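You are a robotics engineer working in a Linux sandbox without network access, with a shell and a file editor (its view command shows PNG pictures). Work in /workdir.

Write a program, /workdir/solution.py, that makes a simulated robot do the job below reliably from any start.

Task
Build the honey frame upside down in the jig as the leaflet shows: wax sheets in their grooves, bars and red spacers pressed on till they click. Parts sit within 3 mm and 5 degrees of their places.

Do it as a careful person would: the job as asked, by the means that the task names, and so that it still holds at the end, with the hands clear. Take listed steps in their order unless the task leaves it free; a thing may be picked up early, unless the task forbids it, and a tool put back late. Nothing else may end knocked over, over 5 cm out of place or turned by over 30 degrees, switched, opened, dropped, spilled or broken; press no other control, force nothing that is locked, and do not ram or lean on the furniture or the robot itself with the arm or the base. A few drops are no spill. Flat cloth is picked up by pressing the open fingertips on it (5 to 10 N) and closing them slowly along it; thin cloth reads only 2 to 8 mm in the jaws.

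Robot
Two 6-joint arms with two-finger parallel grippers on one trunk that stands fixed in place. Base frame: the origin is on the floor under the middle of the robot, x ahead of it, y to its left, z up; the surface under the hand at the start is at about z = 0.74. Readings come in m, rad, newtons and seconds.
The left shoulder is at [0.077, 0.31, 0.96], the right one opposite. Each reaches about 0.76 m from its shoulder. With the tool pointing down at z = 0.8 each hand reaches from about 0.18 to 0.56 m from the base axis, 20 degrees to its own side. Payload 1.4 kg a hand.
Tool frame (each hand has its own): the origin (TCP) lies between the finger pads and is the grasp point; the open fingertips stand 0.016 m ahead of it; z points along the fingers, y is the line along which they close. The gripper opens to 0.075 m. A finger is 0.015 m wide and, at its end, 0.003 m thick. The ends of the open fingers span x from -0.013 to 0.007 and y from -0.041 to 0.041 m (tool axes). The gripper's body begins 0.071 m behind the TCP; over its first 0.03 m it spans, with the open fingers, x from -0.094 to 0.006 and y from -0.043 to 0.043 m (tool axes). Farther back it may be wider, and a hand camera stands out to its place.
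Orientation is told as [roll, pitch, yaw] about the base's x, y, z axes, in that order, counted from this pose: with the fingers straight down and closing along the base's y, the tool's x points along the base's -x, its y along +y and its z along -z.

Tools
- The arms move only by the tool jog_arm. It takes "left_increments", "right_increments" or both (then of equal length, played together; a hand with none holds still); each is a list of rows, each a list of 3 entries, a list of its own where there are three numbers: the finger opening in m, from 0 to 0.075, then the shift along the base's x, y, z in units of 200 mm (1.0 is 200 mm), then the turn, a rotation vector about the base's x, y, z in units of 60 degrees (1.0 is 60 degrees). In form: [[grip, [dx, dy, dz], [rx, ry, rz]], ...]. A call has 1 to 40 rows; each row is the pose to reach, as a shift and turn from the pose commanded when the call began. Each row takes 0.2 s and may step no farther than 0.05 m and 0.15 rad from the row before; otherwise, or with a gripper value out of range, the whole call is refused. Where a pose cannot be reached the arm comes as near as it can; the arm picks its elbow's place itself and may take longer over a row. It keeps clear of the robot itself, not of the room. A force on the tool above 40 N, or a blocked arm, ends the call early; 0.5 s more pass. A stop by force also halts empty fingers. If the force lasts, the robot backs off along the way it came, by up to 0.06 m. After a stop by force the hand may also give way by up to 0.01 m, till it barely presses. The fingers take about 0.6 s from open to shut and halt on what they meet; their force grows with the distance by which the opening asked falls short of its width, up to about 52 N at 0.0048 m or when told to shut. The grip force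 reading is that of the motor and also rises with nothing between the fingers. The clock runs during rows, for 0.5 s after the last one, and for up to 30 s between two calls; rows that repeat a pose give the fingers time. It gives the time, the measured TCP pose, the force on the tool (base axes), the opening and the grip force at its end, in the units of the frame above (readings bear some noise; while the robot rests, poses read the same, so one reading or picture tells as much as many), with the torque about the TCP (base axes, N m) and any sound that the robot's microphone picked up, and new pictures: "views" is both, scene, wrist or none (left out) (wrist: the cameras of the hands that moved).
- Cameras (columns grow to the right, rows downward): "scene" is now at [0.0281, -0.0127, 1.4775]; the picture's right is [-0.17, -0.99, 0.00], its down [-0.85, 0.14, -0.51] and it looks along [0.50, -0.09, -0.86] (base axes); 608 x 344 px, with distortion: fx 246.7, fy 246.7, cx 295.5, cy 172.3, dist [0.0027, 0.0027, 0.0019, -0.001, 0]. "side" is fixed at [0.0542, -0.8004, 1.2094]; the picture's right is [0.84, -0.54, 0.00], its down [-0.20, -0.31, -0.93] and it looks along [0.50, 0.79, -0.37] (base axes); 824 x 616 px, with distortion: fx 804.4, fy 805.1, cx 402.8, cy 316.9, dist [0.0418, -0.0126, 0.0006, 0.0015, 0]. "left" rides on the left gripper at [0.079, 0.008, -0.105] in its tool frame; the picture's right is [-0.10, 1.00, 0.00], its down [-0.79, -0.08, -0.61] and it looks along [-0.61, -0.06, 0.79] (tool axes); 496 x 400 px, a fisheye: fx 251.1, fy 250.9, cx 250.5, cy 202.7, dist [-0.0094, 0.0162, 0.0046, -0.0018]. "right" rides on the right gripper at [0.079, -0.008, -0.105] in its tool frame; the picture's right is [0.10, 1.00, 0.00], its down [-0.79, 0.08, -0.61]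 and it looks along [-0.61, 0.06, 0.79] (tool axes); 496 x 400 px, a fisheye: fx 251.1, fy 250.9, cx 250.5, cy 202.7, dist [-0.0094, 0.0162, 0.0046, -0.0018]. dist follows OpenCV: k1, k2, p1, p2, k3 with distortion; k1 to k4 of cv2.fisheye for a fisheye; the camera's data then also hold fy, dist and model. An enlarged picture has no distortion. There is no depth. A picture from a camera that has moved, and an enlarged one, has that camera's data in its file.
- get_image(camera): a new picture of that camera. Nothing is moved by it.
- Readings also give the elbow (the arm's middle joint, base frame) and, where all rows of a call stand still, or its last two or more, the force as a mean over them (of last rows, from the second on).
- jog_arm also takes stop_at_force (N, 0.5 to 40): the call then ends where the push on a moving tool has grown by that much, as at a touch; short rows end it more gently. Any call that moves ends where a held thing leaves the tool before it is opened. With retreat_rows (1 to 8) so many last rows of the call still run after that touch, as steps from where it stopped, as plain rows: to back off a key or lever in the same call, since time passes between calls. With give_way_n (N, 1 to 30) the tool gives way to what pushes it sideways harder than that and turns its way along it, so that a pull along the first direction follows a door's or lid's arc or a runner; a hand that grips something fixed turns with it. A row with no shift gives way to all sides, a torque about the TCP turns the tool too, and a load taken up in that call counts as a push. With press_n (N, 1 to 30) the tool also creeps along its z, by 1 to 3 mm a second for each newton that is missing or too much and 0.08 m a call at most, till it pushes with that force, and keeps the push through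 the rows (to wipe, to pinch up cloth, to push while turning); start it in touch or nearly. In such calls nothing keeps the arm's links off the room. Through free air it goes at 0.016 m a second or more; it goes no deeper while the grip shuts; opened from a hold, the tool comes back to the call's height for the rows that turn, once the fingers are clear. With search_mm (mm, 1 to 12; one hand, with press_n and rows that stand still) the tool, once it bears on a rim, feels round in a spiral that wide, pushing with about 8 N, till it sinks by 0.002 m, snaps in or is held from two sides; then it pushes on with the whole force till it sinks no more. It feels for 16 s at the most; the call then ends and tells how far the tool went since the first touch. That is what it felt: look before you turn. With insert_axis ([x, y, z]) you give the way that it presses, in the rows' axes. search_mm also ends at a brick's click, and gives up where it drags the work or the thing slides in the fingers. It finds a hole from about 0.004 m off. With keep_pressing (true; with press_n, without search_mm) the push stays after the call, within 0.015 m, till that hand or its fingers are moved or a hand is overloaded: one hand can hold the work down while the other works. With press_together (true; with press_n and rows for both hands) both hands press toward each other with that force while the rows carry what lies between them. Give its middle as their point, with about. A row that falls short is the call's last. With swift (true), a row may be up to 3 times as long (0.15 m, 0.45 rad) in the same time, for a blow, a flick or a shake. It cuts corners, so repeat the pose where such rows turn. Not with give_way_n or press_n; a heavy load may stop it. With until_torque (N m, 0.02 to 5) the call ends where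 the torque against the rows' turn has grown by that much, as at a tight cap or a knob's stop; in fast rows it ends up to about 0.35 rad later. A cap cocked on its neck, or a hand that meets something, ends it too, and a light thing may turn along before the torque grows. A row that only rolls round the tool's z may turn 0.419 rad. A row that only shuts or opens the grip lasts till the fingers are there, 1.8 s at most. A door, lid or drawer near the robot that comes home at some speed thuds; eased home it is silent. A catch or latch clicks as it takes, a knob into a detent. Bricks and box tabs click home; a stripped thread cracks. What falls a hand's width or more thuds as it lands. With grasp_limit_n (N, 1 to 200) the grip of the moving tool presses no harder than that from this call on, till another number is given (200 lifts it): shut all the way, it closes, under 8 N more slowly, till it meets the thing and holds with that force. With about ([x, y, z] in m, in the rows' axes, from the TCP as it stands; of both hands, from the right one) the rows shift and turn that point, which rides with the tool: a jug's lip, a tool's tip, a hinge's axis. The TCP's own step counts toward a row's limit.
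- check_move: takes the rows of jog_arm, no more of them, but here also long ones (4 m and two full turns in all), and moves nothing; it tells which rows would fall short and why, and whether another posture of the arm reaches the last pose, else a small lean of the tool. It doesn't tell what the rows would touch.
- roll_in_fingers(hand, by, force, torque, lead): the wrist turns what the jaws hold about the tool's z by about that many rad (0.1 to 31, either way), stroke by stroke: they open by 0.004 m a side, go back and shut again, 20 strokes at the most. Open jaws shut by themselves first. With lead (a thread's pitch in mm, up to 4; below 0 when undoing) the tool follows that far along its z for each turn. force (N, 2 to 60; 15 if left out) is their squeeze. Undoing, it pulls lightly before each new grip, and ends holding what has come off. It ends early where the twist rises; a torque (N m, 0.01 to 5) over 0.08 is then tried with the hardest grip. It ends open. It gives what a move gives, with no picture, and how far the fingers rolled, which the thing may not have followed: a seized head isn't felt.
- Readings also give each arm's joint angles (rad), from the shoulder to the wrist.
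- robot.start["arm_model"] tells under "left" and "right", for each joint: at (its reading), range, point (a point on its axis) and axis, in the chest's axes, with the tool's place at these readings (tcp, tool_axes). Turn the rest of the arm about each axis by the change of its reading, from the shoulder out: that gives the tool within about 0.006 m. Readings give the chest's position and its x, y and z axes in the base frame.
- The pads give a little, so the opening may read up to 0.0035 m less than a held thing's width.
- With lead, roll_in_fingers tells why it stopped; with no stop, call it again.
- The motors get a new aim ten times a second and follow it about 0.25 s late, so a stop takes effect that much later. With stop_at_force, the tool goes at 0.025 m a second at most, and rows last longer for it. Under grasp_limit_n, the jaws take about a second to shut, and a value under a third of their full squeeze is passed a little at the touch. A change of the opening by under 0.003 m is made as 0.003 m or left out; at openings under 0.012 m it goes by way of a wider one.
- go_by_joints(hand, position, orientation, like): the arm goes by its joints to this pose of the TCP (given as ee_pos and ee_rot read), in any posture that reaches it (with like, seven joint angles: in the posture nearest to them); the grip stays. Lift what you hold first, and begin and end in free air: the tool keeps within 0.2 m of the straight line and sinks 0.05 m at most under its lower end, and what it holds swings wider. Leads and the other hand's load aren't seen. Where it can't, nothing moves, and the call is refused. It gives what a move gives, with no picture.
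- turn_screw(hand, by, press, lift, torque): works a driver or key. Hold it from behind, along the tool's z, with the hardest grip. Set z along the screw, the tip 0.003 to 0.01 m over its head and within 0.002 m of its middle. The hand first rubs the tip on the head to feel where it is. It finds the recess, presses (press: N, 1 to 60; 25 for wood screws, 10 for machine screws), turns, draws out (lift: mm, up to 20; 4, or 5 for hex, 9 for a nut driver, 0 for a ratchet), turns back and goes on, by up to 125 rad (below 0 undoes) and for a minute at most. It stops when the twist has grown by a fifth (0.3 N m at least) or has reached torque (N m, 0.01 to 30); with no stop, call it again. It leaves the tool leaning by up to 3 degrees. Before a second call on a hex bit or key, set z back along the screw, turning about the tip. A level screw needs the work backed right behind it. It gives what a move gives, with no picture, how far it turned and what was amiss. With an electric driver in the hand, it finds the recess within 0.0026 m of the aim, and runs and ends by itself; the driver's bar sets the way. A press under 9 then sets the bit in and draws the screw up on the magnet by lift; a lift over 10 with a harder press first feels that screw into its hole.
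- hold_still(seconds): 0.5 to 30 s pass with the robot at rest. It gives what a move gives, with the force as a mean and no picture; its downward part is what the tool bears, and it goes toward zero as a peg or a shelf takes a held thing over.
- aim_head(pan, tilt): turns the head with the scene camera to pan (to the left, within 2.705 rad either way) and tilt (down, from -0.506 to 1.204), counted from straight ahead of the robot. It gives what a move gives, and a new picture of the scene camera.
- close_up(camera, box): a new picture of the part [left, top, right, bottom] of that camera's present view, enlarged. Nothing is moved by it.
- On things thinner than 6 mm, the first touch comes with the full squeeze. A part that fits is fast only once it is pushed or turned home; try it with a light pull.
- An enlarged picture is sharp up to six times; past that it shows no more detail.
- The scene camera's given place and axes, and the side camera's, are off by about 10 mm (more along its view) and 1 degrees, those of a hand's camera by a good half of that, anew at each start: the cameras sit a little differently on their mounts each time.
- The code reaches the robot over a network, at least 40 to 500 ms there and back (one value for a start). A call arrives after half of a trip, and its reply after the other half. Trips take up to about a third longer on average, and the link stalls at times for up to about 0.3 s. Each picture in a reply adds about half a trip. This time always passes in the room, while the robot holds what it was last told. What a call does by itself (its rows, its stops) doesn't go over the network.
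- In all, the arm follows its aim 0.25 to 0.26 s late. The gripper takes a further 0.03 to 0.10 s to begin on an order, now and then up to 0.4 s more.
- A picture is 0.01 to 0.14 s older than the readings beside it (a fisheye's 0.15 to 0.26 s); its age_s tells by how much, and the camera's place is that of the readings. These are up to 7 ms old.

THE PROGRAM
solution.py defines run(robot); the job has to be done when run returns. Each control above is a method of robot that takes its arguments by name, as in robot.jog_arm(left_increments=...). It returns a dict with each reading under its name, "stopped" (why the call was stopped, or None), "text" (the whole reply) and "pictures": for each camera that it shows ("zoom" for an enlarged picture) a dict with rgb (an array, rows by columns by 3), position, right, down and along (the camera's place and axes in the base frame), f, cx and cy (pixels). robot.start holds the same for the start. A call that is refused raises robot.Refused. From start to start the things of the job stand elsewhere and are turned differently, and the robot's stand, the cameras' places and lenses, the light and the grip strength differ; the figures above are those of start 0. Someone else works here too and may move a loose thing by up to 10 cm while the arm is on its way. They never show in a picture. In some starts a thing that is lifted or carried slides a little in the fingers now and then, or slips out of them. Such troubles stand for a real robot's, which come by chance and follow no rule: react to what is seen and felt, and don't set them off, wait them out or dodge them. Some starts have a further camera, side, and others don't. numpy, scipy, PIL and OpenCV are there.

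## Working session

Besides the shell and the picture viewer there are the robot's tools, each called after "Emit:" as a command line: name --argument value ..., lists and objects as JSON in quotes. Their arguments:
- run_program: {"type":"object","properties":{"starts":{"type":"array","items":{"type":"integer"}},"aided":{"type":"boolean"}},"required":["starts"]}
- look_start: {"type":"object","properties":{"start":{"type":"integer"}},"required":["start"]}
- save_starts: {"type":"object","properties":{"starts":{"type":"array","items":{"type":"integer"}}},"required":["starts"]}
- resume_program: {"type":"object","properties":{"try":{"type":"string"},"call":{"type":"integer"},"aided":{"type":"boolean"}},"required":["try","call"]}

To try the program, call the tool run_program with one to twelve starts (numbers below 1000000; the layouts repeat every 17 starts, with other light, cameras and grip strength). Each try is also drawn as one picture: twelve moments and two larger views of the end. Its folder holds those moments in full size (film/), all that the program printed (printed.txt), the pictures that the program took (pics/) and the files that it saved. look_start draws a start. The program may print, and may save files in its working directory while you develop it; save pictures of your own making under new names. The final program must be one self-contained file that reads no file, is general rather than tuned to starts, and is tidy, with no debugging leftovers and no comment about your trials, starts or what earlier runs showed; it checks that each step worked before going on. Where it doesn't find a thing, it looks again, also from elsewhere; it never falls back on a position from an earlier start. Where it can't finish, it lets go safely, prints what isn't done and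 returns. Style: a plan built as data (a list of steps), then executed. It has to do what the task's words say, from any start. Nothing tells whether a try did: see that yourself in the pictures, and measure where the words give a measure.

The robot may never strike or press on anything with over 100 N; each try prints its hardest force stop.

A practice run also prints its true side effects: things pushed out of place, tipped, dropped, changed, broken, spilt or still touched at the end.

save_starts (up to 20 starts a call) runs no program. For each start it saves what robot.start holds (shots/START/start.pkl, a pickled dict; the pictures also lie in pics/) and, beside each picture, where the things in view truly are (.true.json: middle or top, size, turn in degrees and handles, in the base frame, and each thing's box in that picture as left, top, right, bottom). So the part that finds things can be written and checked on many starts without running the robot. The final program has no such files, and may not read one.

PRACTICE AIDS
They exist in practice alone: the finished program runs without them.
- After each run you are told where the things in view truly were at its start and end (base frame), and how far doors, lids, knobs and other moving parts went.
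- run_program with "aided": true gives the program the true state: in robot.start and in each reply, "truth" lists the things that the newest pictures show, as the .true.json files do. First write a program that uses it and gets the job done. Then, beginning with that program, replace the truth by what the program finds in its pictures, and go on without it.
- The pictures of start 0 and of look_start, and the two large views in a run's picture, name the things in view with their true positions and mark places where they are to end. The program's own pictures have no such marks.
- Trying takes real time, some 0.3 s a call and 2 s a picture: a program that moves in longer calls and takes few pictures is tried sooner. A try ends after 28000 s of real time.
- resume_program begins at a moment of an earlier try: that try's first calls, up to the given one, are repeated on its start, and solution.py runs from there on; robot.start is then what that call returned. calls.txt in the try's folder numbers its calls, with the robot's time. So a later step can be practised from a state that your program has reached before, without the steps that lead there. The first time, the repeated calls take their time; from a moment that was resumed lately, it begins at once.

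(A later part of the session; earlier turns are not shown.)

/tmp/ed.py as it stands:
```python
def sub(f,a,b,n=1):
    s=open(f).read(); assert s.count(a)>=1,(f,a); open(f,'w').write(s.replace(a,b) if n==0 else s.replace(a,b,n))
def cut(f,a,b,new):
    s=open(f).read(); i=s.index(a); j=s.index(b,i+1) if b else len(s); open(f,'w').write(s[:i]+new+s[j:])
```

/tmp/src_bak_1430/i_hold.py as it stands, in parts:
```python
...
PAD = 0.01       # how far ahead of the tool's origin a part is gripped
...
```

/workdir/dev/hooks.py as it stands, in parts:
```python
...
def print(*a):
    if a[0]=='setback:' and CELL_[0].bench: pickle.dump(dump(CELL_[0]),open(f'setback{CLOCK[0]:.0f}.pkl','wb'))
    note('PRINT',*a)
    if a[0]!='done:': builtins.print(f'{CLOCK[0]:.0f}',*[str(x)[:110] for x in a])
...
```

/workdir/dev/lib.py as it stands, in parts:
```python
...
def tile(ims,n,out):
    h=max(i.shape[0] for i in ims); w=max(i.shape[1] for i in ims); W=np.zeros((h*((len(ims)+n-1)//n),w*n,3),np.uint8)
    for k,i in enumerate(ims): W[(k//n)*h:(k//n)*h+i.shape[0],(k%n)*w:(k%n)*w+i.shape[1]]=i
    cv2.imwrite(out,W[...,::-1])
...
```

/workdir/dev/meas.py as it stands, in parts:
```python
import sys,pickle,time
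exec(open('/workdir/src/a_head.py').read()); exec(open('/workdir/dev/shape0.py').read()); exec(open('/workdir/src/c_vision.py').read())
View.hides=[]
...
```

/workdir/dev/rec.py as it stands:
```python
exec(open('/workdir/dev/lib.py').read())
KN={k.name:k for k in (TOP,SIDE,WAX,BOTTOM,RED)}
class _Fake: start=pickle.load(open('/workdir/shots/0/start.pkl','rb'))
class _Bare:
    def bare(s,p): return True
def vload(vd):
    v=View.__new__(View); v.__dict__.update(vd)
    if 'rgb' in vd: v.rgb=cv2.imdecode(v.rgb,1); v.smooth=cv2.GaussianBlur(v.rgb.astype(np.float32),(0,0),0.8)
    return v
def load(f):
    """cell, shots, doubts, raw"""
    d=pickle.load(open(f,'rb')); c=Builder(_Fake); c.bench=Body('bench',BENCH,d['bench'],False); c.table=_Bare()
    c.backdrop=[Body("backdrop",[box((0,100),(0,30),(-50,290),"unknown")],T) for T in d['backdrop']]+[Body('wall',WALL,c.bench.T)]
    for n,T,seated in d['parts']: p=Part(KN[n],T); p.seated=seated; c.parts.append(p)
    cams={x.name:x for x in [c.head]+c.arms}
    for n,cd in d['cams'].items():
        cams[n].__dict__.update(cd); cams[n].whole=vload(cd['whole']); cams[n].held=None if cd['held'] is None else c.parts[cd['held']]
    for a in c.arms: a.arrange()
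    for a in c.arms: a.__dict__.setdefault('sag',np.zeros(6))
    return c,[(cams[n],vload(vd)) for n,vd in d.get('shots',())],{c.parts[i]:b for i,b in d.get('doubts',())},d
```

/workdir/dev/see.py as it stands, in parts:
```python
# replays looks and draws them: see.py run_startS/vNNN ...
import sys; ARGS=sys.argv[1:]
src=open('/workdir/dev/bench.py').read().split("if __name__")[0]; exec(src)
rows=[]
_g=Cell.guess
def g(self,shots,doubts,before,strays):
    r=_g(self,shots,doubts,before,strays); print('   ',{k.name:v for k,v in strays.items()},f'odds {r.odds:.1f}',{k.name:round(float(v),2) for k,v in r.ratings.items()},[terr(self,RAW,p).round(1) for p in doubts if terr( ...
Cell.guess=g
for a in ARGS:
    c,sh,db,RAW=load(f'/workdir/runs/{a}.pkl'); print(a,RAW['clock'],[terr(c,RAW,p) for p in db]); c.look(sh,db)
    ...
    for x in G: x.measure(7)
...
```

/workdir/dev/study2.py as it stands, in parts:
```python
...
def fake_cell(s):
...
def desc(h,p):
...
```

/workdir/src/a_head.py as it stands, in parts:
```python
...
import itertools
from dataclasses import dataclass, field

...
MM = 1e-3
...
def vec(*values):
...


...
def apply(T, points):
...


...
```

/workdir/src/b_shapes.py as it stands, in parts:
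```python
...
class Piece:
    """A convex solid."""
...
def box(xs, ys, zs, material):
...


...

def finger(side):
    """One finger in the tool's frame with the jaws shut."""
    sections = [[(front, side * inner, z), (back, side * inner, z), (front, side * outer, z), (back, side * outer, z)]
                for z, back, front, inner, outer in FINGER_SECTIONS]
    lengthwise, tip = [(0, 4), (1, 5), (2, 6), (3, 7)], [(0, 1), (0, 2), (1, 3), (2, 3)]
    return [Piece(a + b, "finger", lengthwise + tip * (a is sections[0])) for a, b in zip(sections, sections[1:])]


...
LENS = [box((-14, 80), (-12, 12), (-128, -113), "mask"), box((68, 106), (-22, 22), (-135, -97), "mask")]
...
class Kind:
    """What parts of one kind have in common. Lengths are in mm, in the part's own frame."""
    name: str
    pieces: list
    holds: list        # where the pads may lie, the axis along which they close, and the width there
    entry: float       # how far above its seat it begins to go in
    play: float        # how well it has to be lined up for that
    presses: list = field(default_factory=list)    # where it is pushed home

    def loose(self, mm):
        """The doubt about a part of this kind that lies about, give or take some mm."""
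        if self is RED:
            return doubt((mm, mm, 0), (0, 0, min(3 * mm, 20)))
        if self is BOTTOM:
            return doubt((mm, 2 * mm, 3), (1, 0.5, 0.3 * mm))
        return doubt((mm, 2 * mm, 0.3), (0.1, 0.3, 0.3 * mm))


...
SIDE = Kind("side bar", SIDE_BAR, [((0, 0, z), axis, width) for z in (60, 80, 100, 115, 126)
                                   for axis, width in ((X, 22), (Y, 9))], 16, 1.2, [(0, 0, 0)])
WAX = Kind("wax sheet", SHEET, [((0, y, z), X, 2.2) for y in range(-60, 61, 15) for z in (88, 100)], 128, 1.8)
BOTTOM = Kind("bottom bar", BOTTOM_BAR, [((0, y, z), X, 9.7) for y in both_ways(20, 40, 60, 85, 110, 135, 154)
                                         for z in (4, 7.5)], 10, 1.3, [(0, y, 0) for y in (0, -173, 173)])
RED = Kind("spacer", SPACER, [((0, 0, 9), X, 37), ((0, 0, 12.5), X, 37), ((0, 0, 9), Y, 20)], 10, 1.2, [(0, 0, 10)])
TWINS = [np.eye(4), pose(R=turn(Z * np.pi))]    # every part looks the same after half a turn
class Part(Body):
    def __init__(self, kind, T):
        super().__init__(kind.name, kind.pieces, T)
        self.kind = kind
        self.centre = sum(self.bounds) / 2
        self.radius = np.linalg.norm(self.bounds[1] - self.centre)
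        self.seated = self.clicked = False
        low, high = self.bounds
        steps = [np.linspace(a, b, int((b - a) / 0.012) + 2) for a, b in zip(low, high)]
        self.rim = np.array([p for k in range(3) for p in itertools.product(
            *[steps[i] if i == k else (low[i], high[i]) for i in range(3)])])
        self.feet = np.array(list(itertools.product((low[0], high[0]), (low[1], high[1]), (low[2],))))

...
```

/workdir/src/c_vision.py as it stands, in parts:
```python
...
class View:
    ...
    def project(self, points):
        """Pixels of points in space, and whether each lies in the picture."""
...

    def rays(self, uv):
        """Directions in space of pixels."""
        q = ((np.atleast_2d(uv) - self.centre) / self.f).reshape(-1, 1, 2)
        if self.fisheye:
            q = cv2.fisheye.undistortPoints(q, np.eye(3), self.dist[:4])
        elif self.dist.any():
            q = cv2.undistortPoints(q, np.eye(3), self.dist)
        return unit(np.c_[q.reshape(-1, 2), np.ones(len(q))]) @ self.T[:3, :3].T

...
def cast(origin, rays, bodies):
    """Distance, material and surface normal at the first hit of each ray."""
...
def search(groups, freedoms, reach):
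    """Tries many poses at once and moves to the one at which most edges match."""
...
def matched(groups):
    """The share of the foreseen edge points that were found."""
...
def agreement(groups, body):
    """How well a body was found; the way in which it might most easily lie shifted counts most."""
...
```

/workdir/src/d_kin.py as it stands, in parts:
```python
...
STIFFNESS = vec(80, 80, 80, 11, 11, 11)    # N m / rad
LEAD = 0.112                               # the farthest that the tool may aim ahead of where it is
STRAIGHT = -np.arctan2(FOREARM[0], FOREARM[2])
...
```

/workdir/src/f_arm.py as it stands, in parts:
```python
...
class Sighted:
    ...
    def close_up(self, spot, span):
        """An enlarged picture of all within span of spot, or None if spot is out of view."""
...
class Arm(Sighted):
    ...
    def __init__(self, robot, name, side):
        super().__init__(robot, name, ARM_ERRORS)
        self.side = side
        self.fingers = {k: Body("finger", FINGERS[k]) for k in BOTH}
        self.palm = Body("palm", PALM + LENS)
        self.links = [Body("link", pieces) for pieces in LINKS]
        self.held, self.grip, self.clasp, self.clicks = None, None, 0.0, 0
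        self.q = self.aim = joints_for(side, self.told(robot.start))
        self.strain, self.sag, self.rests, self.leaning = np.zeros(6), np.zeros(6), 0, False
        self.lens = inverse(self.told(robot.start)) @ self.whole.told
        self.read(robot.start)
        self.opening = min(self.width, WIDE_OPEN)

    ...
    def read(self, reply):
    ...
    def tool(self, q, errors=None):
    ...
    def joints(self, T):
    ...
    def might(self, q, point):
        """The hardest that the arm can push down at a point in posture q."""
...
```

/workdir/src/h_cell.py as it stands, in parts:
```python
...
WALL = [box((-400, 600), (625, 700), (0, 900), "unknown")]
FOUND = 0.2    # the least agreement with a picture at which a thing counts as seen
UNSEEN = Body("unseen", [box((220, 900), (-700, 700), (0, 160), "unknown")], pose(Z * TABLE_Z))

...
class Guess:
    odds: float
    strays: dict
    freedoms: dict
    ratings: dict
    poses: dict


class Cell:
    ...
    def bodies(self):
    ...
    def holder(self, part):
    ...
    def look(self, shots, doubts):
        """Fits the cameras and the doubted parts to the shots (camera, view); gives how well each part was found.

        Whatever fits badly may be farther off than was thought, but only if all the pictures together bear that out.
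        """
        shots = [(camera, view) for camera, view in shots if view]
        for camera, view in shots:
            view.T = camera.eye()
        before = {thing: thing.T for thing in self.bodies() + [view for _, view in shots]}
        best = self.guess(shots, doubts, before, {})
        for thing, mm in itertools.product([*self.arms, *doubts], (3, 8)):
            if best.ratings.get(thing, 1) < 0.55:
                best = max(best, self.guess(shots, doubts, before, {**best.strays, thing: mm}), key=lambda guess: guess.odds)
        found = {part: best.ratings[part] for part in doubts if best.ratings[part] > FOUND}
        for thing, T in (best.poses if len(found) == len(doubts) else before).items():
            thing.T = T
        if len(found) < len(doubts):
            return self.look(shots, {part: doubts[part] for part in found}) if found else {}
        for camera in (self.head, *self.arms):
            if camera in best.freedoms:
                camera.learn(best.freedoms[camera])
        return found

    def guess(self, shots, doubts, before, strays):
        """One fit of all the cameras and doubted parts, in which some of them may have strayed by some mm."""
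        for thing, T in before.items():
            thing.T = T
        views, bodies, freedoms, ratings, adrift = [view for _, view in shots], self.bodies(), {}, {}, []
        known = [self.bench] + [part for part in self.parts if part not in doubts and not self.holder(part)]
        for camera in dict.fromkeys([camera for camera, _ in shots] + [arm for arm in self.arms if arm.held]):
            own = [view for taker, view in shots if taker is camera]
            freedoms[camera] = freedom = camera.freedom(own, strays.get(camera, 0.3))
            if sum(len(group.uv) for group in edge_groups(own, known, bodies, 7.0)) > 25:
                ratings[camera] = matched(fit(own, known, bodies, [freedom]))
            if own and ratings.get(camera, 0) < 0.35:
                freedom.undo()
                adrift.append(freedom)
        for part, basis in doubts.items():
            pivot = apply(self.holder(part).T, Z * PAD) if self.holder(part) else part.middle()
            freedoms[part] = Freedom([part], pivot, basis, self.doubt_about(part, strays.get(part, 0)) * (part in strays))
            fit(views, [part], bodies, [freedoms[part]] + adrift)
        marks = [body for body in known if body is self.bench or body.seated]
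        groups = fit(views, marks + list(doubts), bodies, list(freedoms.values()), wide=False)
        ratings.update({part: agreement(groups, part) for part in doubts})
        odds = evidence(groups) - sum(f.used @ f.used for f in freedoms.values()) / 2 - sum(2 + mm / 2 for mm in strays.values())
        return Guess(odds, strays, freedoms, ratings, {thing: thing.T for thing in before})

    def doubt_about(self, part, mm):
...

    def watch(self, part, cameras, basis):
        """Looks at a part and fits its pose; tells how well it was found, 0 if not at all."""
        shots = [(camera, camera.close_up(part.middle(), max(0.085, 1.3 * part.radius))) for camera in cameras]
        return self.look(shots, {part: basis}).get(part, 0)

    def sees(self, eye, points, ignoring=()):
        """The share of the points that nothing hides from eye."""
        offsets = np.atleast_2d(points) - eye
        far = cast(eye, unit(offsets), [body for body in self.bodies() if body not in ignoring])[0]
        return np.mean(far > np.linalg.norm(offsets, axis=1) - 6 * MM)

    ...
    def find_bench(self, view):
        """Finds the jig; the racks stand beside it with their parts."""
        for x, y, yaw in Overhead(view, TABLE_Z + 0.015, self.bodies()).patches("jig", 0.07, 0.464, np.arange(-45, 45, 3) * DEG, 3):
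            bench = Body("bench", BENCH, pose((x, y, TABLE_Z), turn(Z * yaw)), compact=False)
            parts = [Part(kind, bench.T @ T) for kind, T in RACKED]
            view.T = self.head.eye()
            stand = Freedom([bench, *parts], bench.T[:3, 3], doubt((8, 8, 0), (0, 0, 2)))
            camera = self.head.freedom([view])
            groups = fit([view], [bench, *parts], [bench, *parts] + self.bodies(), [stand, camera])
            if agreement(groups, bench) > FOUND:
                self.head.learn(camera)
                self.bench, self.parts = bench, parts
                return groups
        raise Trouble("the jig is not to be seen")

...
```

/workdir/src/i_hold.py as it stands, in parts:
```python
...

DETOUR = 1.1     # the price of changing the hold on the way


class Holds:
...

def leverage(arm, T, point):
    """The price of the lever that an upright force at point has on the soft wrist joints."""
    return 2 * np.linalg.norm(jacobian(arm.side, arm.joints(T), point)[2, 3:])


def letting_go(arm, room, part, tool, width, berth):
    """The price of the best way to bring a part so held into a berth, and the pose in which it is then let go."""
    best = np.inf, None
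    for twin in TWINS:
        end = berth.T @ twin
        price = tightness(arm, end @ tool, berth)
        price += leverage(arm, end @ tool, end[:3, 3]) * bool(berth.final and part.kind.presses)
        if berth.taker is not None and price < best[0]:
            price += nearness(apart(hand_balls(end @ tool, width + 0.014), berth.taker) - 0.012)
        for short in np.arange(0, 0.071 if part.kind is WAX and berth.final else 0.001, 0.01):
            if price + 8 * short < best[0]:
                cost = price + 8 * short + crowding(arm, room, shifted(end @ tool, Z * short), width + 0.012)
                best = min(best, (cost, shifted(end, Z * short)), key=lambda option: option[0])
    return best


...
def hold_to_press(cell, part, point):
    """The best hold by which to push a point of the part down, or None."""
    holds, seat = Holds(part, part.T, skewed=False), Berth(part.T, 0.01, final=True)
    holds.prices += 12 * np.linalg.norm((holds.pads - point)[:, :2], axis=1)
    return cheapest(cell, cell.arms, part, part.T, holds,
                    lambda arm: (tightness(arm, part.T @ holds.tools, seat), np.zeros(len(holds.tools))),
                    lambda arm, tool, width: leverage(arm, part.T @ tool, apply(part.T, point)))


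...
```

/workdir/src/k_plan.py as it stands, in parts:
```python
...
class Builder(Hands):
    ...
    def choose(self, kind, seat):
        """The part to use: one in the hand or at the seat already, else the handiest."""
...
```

View /tmp/o.png

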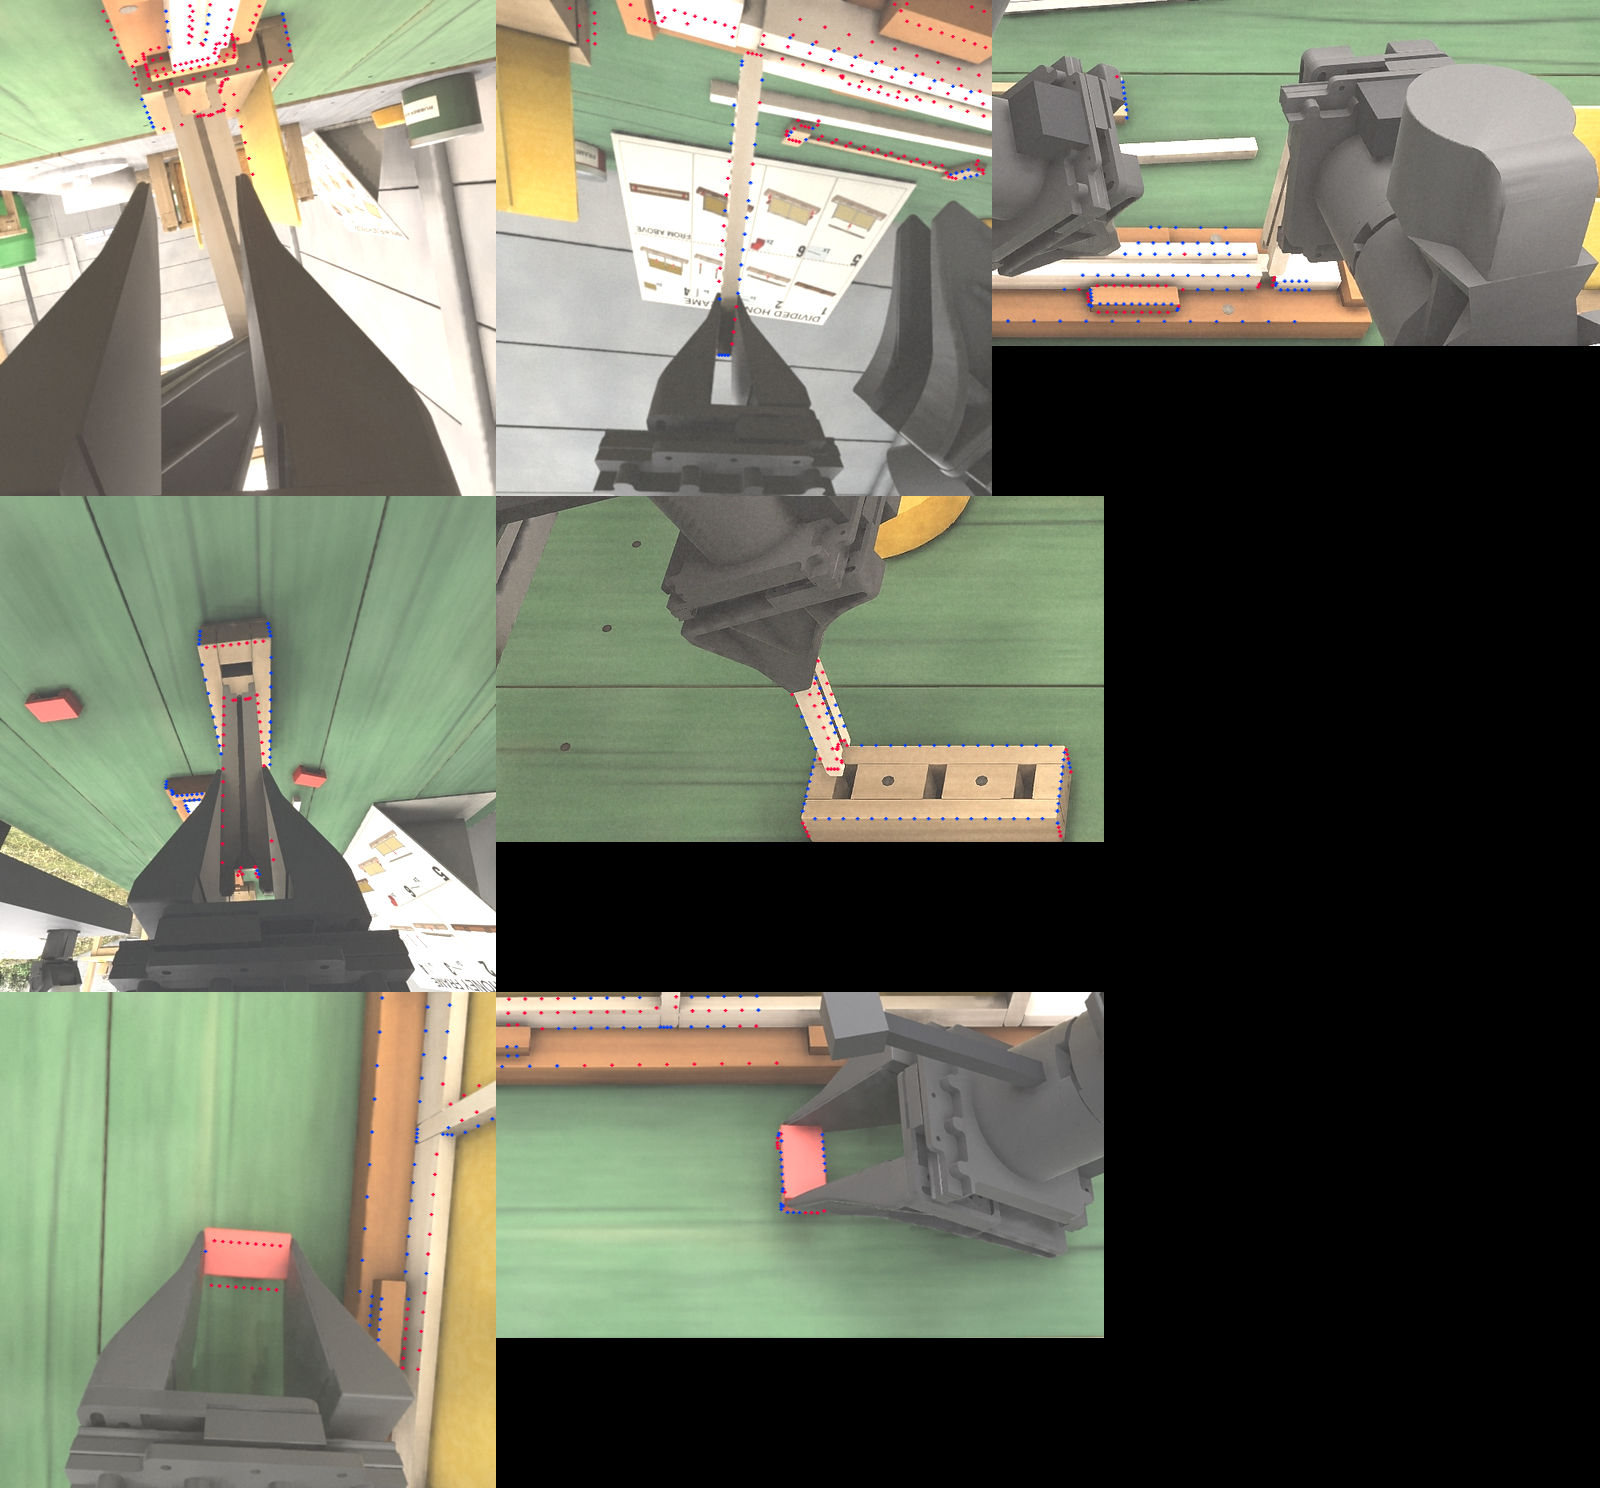

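```bash
cd /workdir; python3 dev/see.py 025_start11/v045 025_start11/v048; python3 - <<'E'
import pickle
R=pickle.load(open('/tmp/b1.pkl','rb'))
print([(r[0][9:],round(r[4][1],1)) for r in R if r[1]=='bottom bar' and r[2]=='held'])
E
```

```text
025_start11/v045 713.8 [array([ 1.83,  1.05, -1.57, -1.15,  1.14])]
    {} odds 127.3 {'right': 0.84, 'scene': 0.69, 'bottom bar': 0.79} [array([ 0.3,  4.4, -0. , -0.2,  0.9])]
025_start11/v048 772.3 [array([ 0.4 ,  3.55, -0.13, -0.11, -2.69])]
    {} odds 232.0 {'left': 0.71, 'right': 0.83, 'scene': 0.75, 'bottom bar': 0.8} [array([ 0.5,  4.2,  0.1, -0.1, -2.8])]
[('10/v044', np.float64(1.0)), ('10/v045', np.float64(1.4)), ('10/v046', np.float64(0.9)), ('11/v046', np.float64(6.3)), ('11/v047', np.float64(3.5)), ('11/v048', np.float64(4.2)), ('12/v042', np.float64(1.3)), ('12/v043', np.float64(-0.1)), ('12/v044', np.float64(-0.0)), ('15/v043', np.float64(2.9)), ('15/v044', np.float64(0.3)), ('15/v045', np.float64(0.1)), ('3/v045', np.float64(-0.5)), ('3/v046', np.float64(1.1)), ('3/v047', np.float64(0.8)), ('4/v049', np.float64(0.0)), ('4/v050', np.float64(-0.7)), ('4/v051', np.float64(0.0)), ('6/v041', np.float64(0.4)), ('6/v042', np.float64(1.6)), ('6/v043', np.float64(0.5)), ('6/v044', np.float64(0.7))]
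```

View /tmp/o.png

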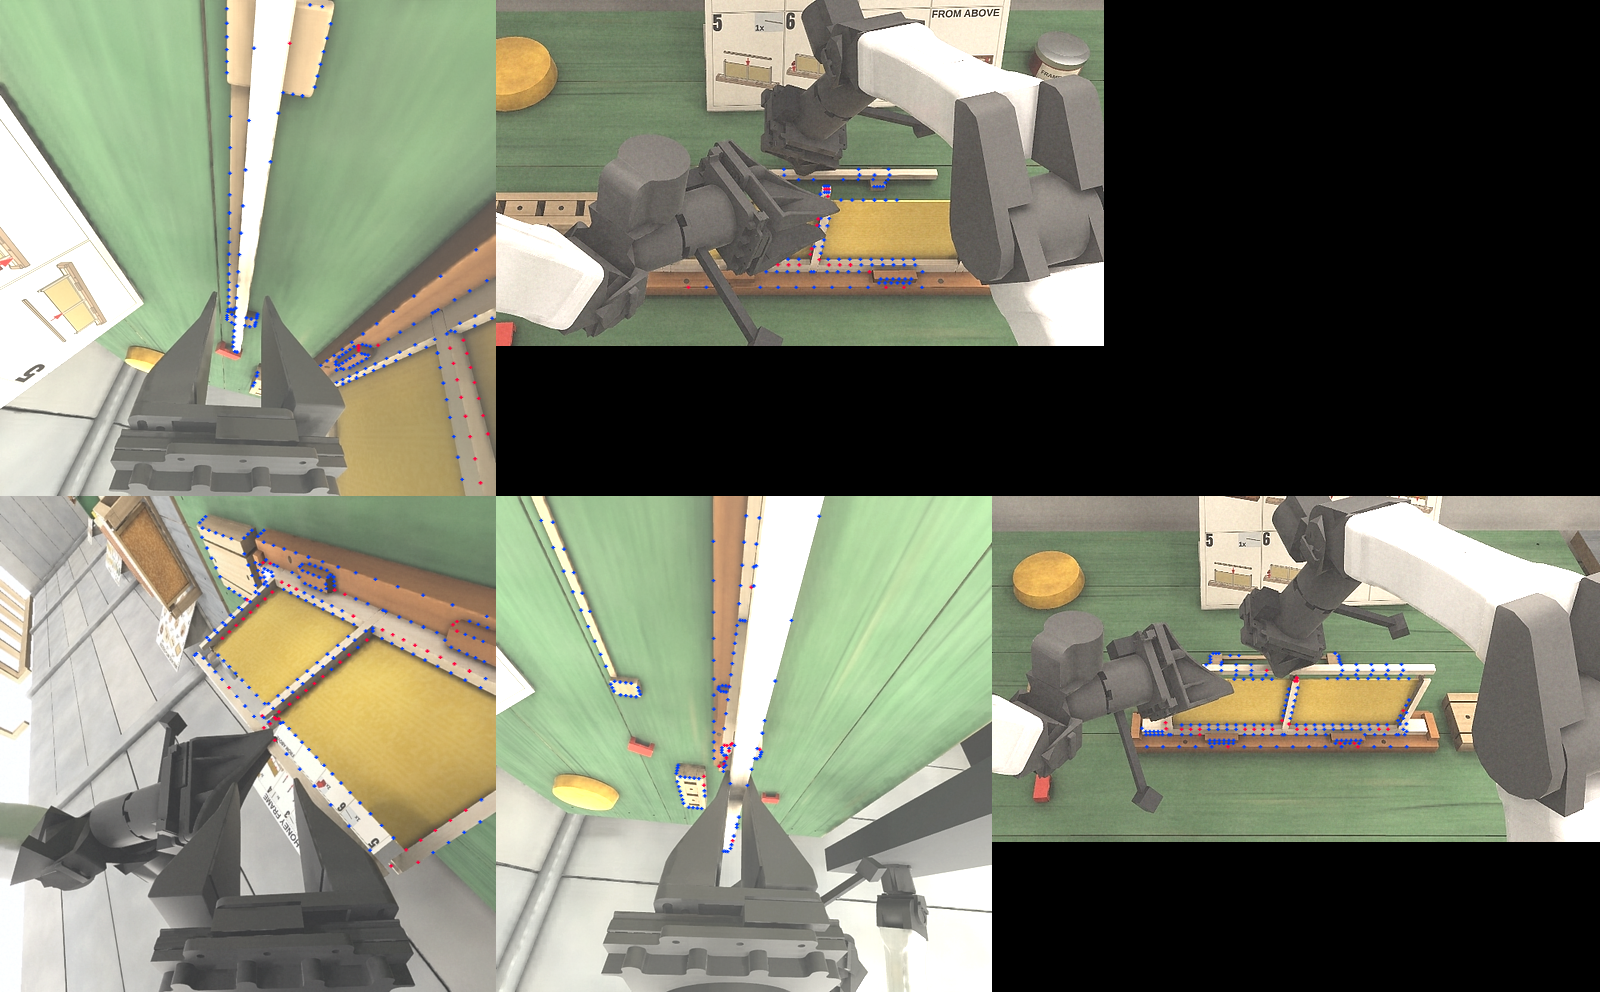

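```bash
cd /workdir; cat > dev/mask.py <<'E'
exec(open('/workdir/dev/rec.py').read())
ims=[]
for a in sys.argv[1:]:
    a,n=a.split(':'); c,sh,db,raw=load(f'/workdir/runs/{a}.pkl'); c.look(sh,db); v=[x for cam,x in sh if cam.name[0]==n][0]
    H,W=v.rgb.shape[:2]; uv=np.stack(np.meshgrid(np.arange(W),np.arange(H)),-1).reshape(-1,2).astype(float)
    far,m,_=cast(v.T[:3,3],v.rays(uv),c.bodies()); m=(m==MASK).reshape(H,W).astype(np.uint8)
    im=v.rgb.copy(); cv2.drawContours(im,cv2.findContours(m,cv2.RETR_LIST,cv2.CHAIN_APPROX_NONE)[0],-1,(255,0,255),1); ims.append(im)
tile(ims,3,'/tmp/o.png')
E
python3 dev/mask.py 025_start11/v048:s 025_start8/v010:s 025_start15/v058:s 025_start10/v015:s 025_start6/v063:s 025_start11/v045:s  025_start8/v010:r 025_start11/v048:l 025_start10/v015:r
```

```text
(no output)
```

View /tmp/o.png

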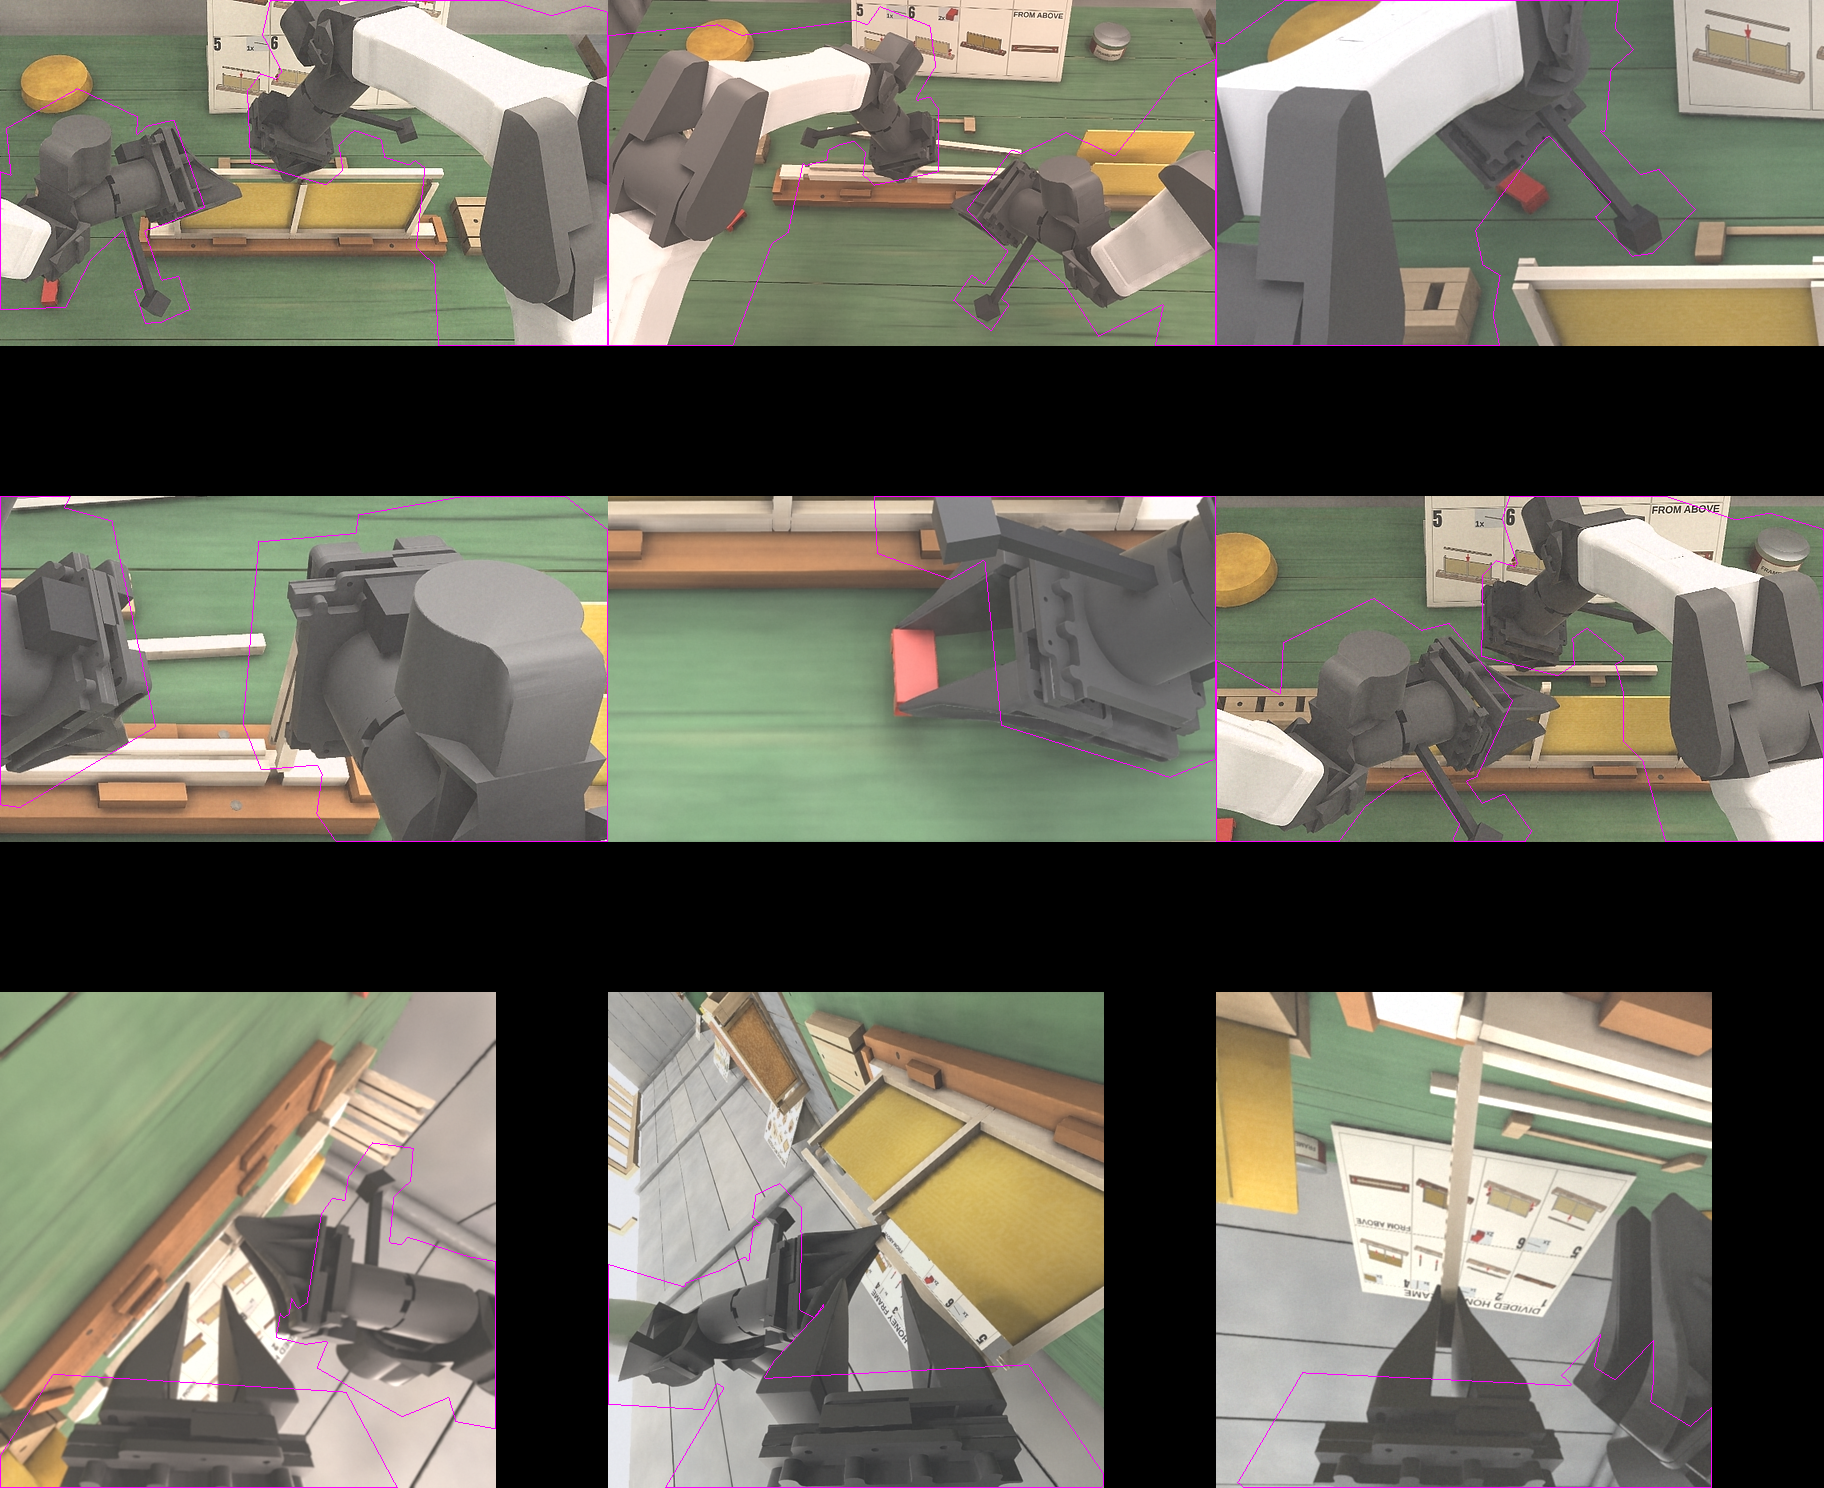

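```bash
cd /workdir; python3 - <<'E'
exec(open('/tmp/ed.py').read())
sub('src/b_shapes.py','def finger(side):','''def drum(axis, radius, *ends):
    """The solid about discs that stand square to an axis (0 to 2), which hides what is behind it."""
    ring = np.insert([(np.cos(a), np.sin(a)) for a in (np.arange(8) + 0.5) * np.pi / 4], axis, 0, axis=1) * radius * 1.05
    return Piece(np.vstack([ring + end for end in ends]), "mask")


def finger(side):''')
cut('src/b_shapes.py','PALM =','\nBENCH =','''PALM = [box((-84, 0), (-52, 52), (-88, -60), "mask"), drum(2, 32, (-44, 0, -88), (-44, 0, -198)),
        box((-92, -70), (-17, 17), (-116, -88), "mask"), drum(0, 8, (-14, 0, -124), (80, 0, -120)),
        drum(1, 19, (88, -20, -118), (88, 20, -118))]
LINKS = [[drum(2, 40, (0, 0, -40), (0, 0, 250))],
         [drum(1, 36, *[(x, y, z) for x, z in ((0, 0), (35, 62)) for y in (-47, 47)]),
          drum(0, 33, (60, 0, 60), (240, 0, 60)), drum(1, 33, (245, -36, 60), (245, 36, 60))],
         [drum(0, 31, (42, 0, 0), (102, 0, 0), (42, 0, 18), (102, 0, 18)), box((-25, 45), (-33, 33), (30, 60), "mask")]]
''')
sub('src/f_arm.py','PALM + LENS','PALM')
E
python3 dev/mask.py 025_start11/v048:s 025_start8/v010:s 025_start15/v058:s 025_start10/v015:s 025_start6/v061:s 025_start11/v045:s; python3 -c "
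import cv2; i=cv2.imread('/tmp/o.png'); cv2.imwrite('/tmp/o.png',cv2.resize(i,None,fx=.8,fy=.8,interpolation=cv2.INTER_AREA))"
```

```text
(no output)
```

View /tmp/o.png

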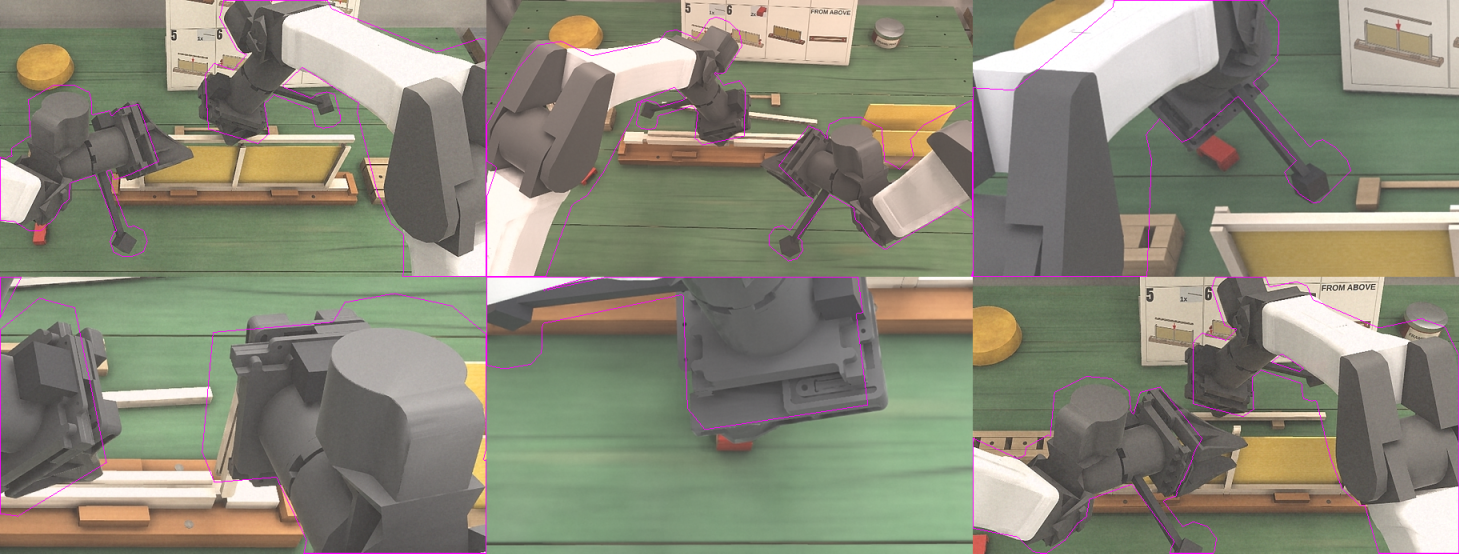

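```bash
cd /workdir; python3 - <<'E'
exec(open('/tmp/ed.py').read())
sub('src/b_shapes.py','box((-84, 0), (-52, 52), (-88, -60), "mask")','box((-91, 0), (-52, 52), (-91, -60), "mask")')
sub('src/b_shapes.py','drum(0, 8, (-14, 0, -124), (80, 0, -120))','drum(0, 9, (-14, 0, -127), (80, 0, -124))')
sub('src/b_shapes.py','drum(1, 19, (88, -20, -118), (88, 20, -118))','drum(1, 19, (86, -20, -123), (86, 20, -123))')
sub('src/d_kin.py','LEAD = 0.112','LEAD = 0.115')
# kinds
sub('src/b_shapes.py','''    presses: list = field(default_factory=list)    # where it is pushed home
''','''    newtons: float = 0   # the push that it takes to click home
    presses: tuple = ()    # where it is pushed home
''')
sub('src/a_head.py','from dataclasses import dataclass, field','from dataclasses import dataclass')
sub('src/b_shapes.py','16, 1.2, [(0, 0, 0)])','16, 1.2, 18, [(0, 0, 0)])')
sub('src/b_shapes.py','10, 1.3, [(0, y, 0)','10, 1.3, 23, [(0, y, 0)')
sub('src/b_shapes.py','10, 1.2, [(0, 0, 10)])','10, 1.2, 22, [(0, 0, 10)])')
sub('src/b_shapes.py','''        self.seated = self.clicked = False
        low, high = self.bounds
''','''        self.seated, self.mishaps = False, []
        low, high = self.bounds
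        self.long = high[1] > 0.15
        self.spots = self.centre + np.outer((-1, 1, 0) if self.long else (0,), Y) * (high[1] - 0.03)
''')
# looking
cut('src/h_cell.py','    def watch(','    def sees(','''    def watch(self, part, cameras, basis):
        """Looks at a part, at a long one also at each end, and fits its pose; tells how well it was found, 0 if not at all."""
        shots = []
        for camera, spot in itertools.product(cameras, apply(part.T, part.spots)):
            if not any(taker is camera and view and view.shows(spot) for taker, view in shots):
                shots.append((camera, camera.close_up(spot, 0.1 if part.long else max(0.085, 1.3 * part.radius))))
        return self.look(shots, {part: basis}).get(part, 0)

''')
sub('src/c_vision.py','''    def rays(self, uv):''','''    def shows(self, point):
        return np.abs(self.project(point)[0] / self.size - 0.5).max() < 0.44

    def rays(self, uv):''')
sub('src/h_cell.py','''        found = {part: best.ratings[part] for part in doubts if best.ratings[part] > FOUND}
''','''        found = {part: best.ratings[part] for part in doubts if part in best.found}
''')
sub('src/h_cell.py','''        return Guess(odds, strays, freedoms, ratings, {thing: thing.T for thing in before})
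''','''        found = [part for part in doubts if matched([g for g in groups if g.body is part]) > (0.2 if self.holder(part) else 0.3)]
        return Guess(odds, strays, freedoms, ratings, found, {thing: thing.T for thing in before})
''')
sub('src/h_cell.py','''    ratings: dict
''','''    ratings: dict
    found: list
''')
sub('src/h_cell.py','''FOUND = 0.2    # the least agreement with a picture at which a thing counts as seen\n''','')
sub('src/h_cell.py','agreement(groups, bench) > FOUND','agreement(groups, bench) > 0.25')
# planner
cut('src/i_hold.py','def leverage(','def letting_go','''def weakness(arm, T, point, newtons):
    """The price of pushing down at a point with the tool at T, which the soft wrist joints may not manage."""
    effort = newtons / arm.might(arm.joints(T), point)
    return 0.35 * effort + 5 * max(effort - 0.85, 0)


''')
sub('src/i_hold.py','''        price += leverage(arm, end @ tool, end[:3, 3]) * bool(berth.final and part.kind.presses)
''','''        if berth.final and part.kind.presses and price < best[0]:
            price += min(weakness(arm, end @ tool, apply(end, (tool @ (0, 0, PAD, 1))[:3] * (1, 1, 0)), part.kind.newtons), REGRIP)
''')
sub('src/i_hold.py','lambda arm, tool, width: leverage(arm, part.T @ tool, apply(part.T, point)))','lambda arm, tool, width: 2 * weakness(arm, part.T @ tool, apply(part.T, tool[:3, 3] * (1, 1, 0)), part.kind.newtons))')
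sub('src/i_hold.py','''DETOUR = 1.1     # the price of changing the hold on the way
''','''DETOUR = 1.1    # the price of changing the hold on the way
REGRIP = 1.2    # the price of having to take hold anew to press a part home
''')
E
cat > /tmp/a.py <<'E'
exec(open('/workdir/dev/study2.py').read().split("if __name__")[0])
for s in (11,1,0,2,5):
    c=fake_cell(s); out=[]
    for i,step in enumerate(PLAN):
        seat=c.seat(step); p=c.choose(step.kind,seat); p.T=seat.T
        for pt in step.kind.presses:
            h=hold_to_press(c,p,vec(*pt)*MM); out.append(desc(h,p)+(f'={h.arm.might(h.arm.joints(p.T@h.tool),apply(p.T,h.tool[:3,3]*(1,1,0))):.0f}N' if h else ''))
        p.seated=True
    print(s,round(c.bench.T[1,3],2),' '.join(out))
E
export OMP_NUM_THREADS=1; time python3 /tmp/a.py
```

```text
11 -0.13 r0.3@[0,115]w9t5=44N r0.4@[0,80]w9t10=35N l0.5@[0,80]w9t20=26N r0.7@[-20,4]w10t15=36N r0.6@[-154,8]w10t10=40N l1.4@[154,4]w10t25=26N l2.4@[0,12]w37t50=22N r0.6@[0,12]w37t35=30N
1 -0.08 r0.3@[0,115]w9t5=44N r0.4@[0,80]w22t15=31N l0.4@[0,80]w22t15=32N r0.8@[-20,4]w10t25=30N r0.6@[-154,4]w10t5=39N l0.8@[154,4]w10t25=29N l1.2@[0,12]w37t50=25N r0.6@[0,12]w37t35=29N
0 -0.03 r0.3@[0,80]w9t5=42N r0.5@[0,80]w9t20=26N l0.3@[0,80]w22t5=36N r0.9@[-20,4]w10t25=28N r0.7@[-154,4]w10t10=38N l0.7@[154,4]w10t20=33N l0.6@[0,12]w37t35=26N r0.6@[0,12]w37t35=28N
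2 0.02 r0.3@[0,80]w9t5=39N l0.5@[0,80]w9t20=25N l0.3@[0,80]w9t5=41N l1.0@[20,4]w10t25=27N r0.7@[-154,4]w10t15=35N l0.7@[154,4]w10t10=38N l0.6@[0,12]w37t50=30N r0.6@[0,12]w37t35=26N
5 0.07 r0.4@[0,80]w9t10=34N l0.4@[0,80]w9t15=30N l0.3@[0,100]w9t5=43N l0.8@[20,4]w10t25=30N r0.8@[-154,4]w10t25=29N l0.6@[154,4]w10t5=39N l0.6@[0,12]w37t35=29N r1.2@[0,12]w37t25=25N
real	0m14.973s
user	0m12.556s
sys	0m0.103s
```

```bash
cd /workdir; python3 - <<'E'
import glob,re,numpy as np,collections
D=collections.defaultdict(list); Tr=collections.defaultdict(list)
for f in glob.glob('/workdir/runs/02[1-5]_start*/log.txt'):
    L=open(f).read().split('\n')
    for i,l in enumerate(L):
        if 'PRINT done' in l:
            k=l.split('done: ')[1]; m=re.search(r'\| .*?\[(.*?)\]',L[i-1]); t=re.search(r'TRUE \[(.*?)\]',L[i-2])
            if m: D[k].append([float(x) for x in m.group(1).split()][:3])
            if t: Tr[k].append([float(x) for x in t.group(1).split()])
for k,v in D.items(): print(f'{k:45s}',len(v),np.median(v,0).round(1),np.std(v,0).round(1),'true',np.mean(Tr[k],0).round(1) if Tr[k] else '')
E
```

```text
lay the top bar in the jig, groove up         19 [ 0.5  0.1 20.4] [0.3 0.5 0.2] true [ 0.   0.2 28. ]
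press on the right side bar                   14 [  -0.  -173.6   20.4] [0.4 0.6 0.3] true [-1.000e-01 -1.734e+02  9.000e+01]
press on the middle side bar                  11 [-0.1  0.  20.4] [0.3 0.4 0.5] true [ 0.   0.1 90. ]
press on the left side bar                    10 [  0.4 173.6  20.4] [0.1 0.4 0.3] true [1.000e-01 1.733e+02 9.000e+01]
slide the left wax sheet into its grooves     10 [ 0.1 86.9 32. ] [0.2 0.2 0.2] true [ 0.  86.4 90. ]
slide the right wax sheet into its grooves    10 [  0.  -86.9  32.2] [0.2 0.1 0.2] true [ -0.2 -87.   90. ]
press on the bottom bar                       8 [-1.000e-01 -2.000e-01  1.506e+02] [0.2 0.3 0.3] true [  0.   0. 155.]
press on the left spacer                      8 [  0.  190.4  20.6] [0.2 0.1 0.2] true [1.0e-01 1.9e+02 2.8e+01]
press on the right spacer                     4 [ 1.000e-01 -1.904e+02  2.040e+01] [0.2 0.1 0.2] true [   0.5 -190.    28. ]
```

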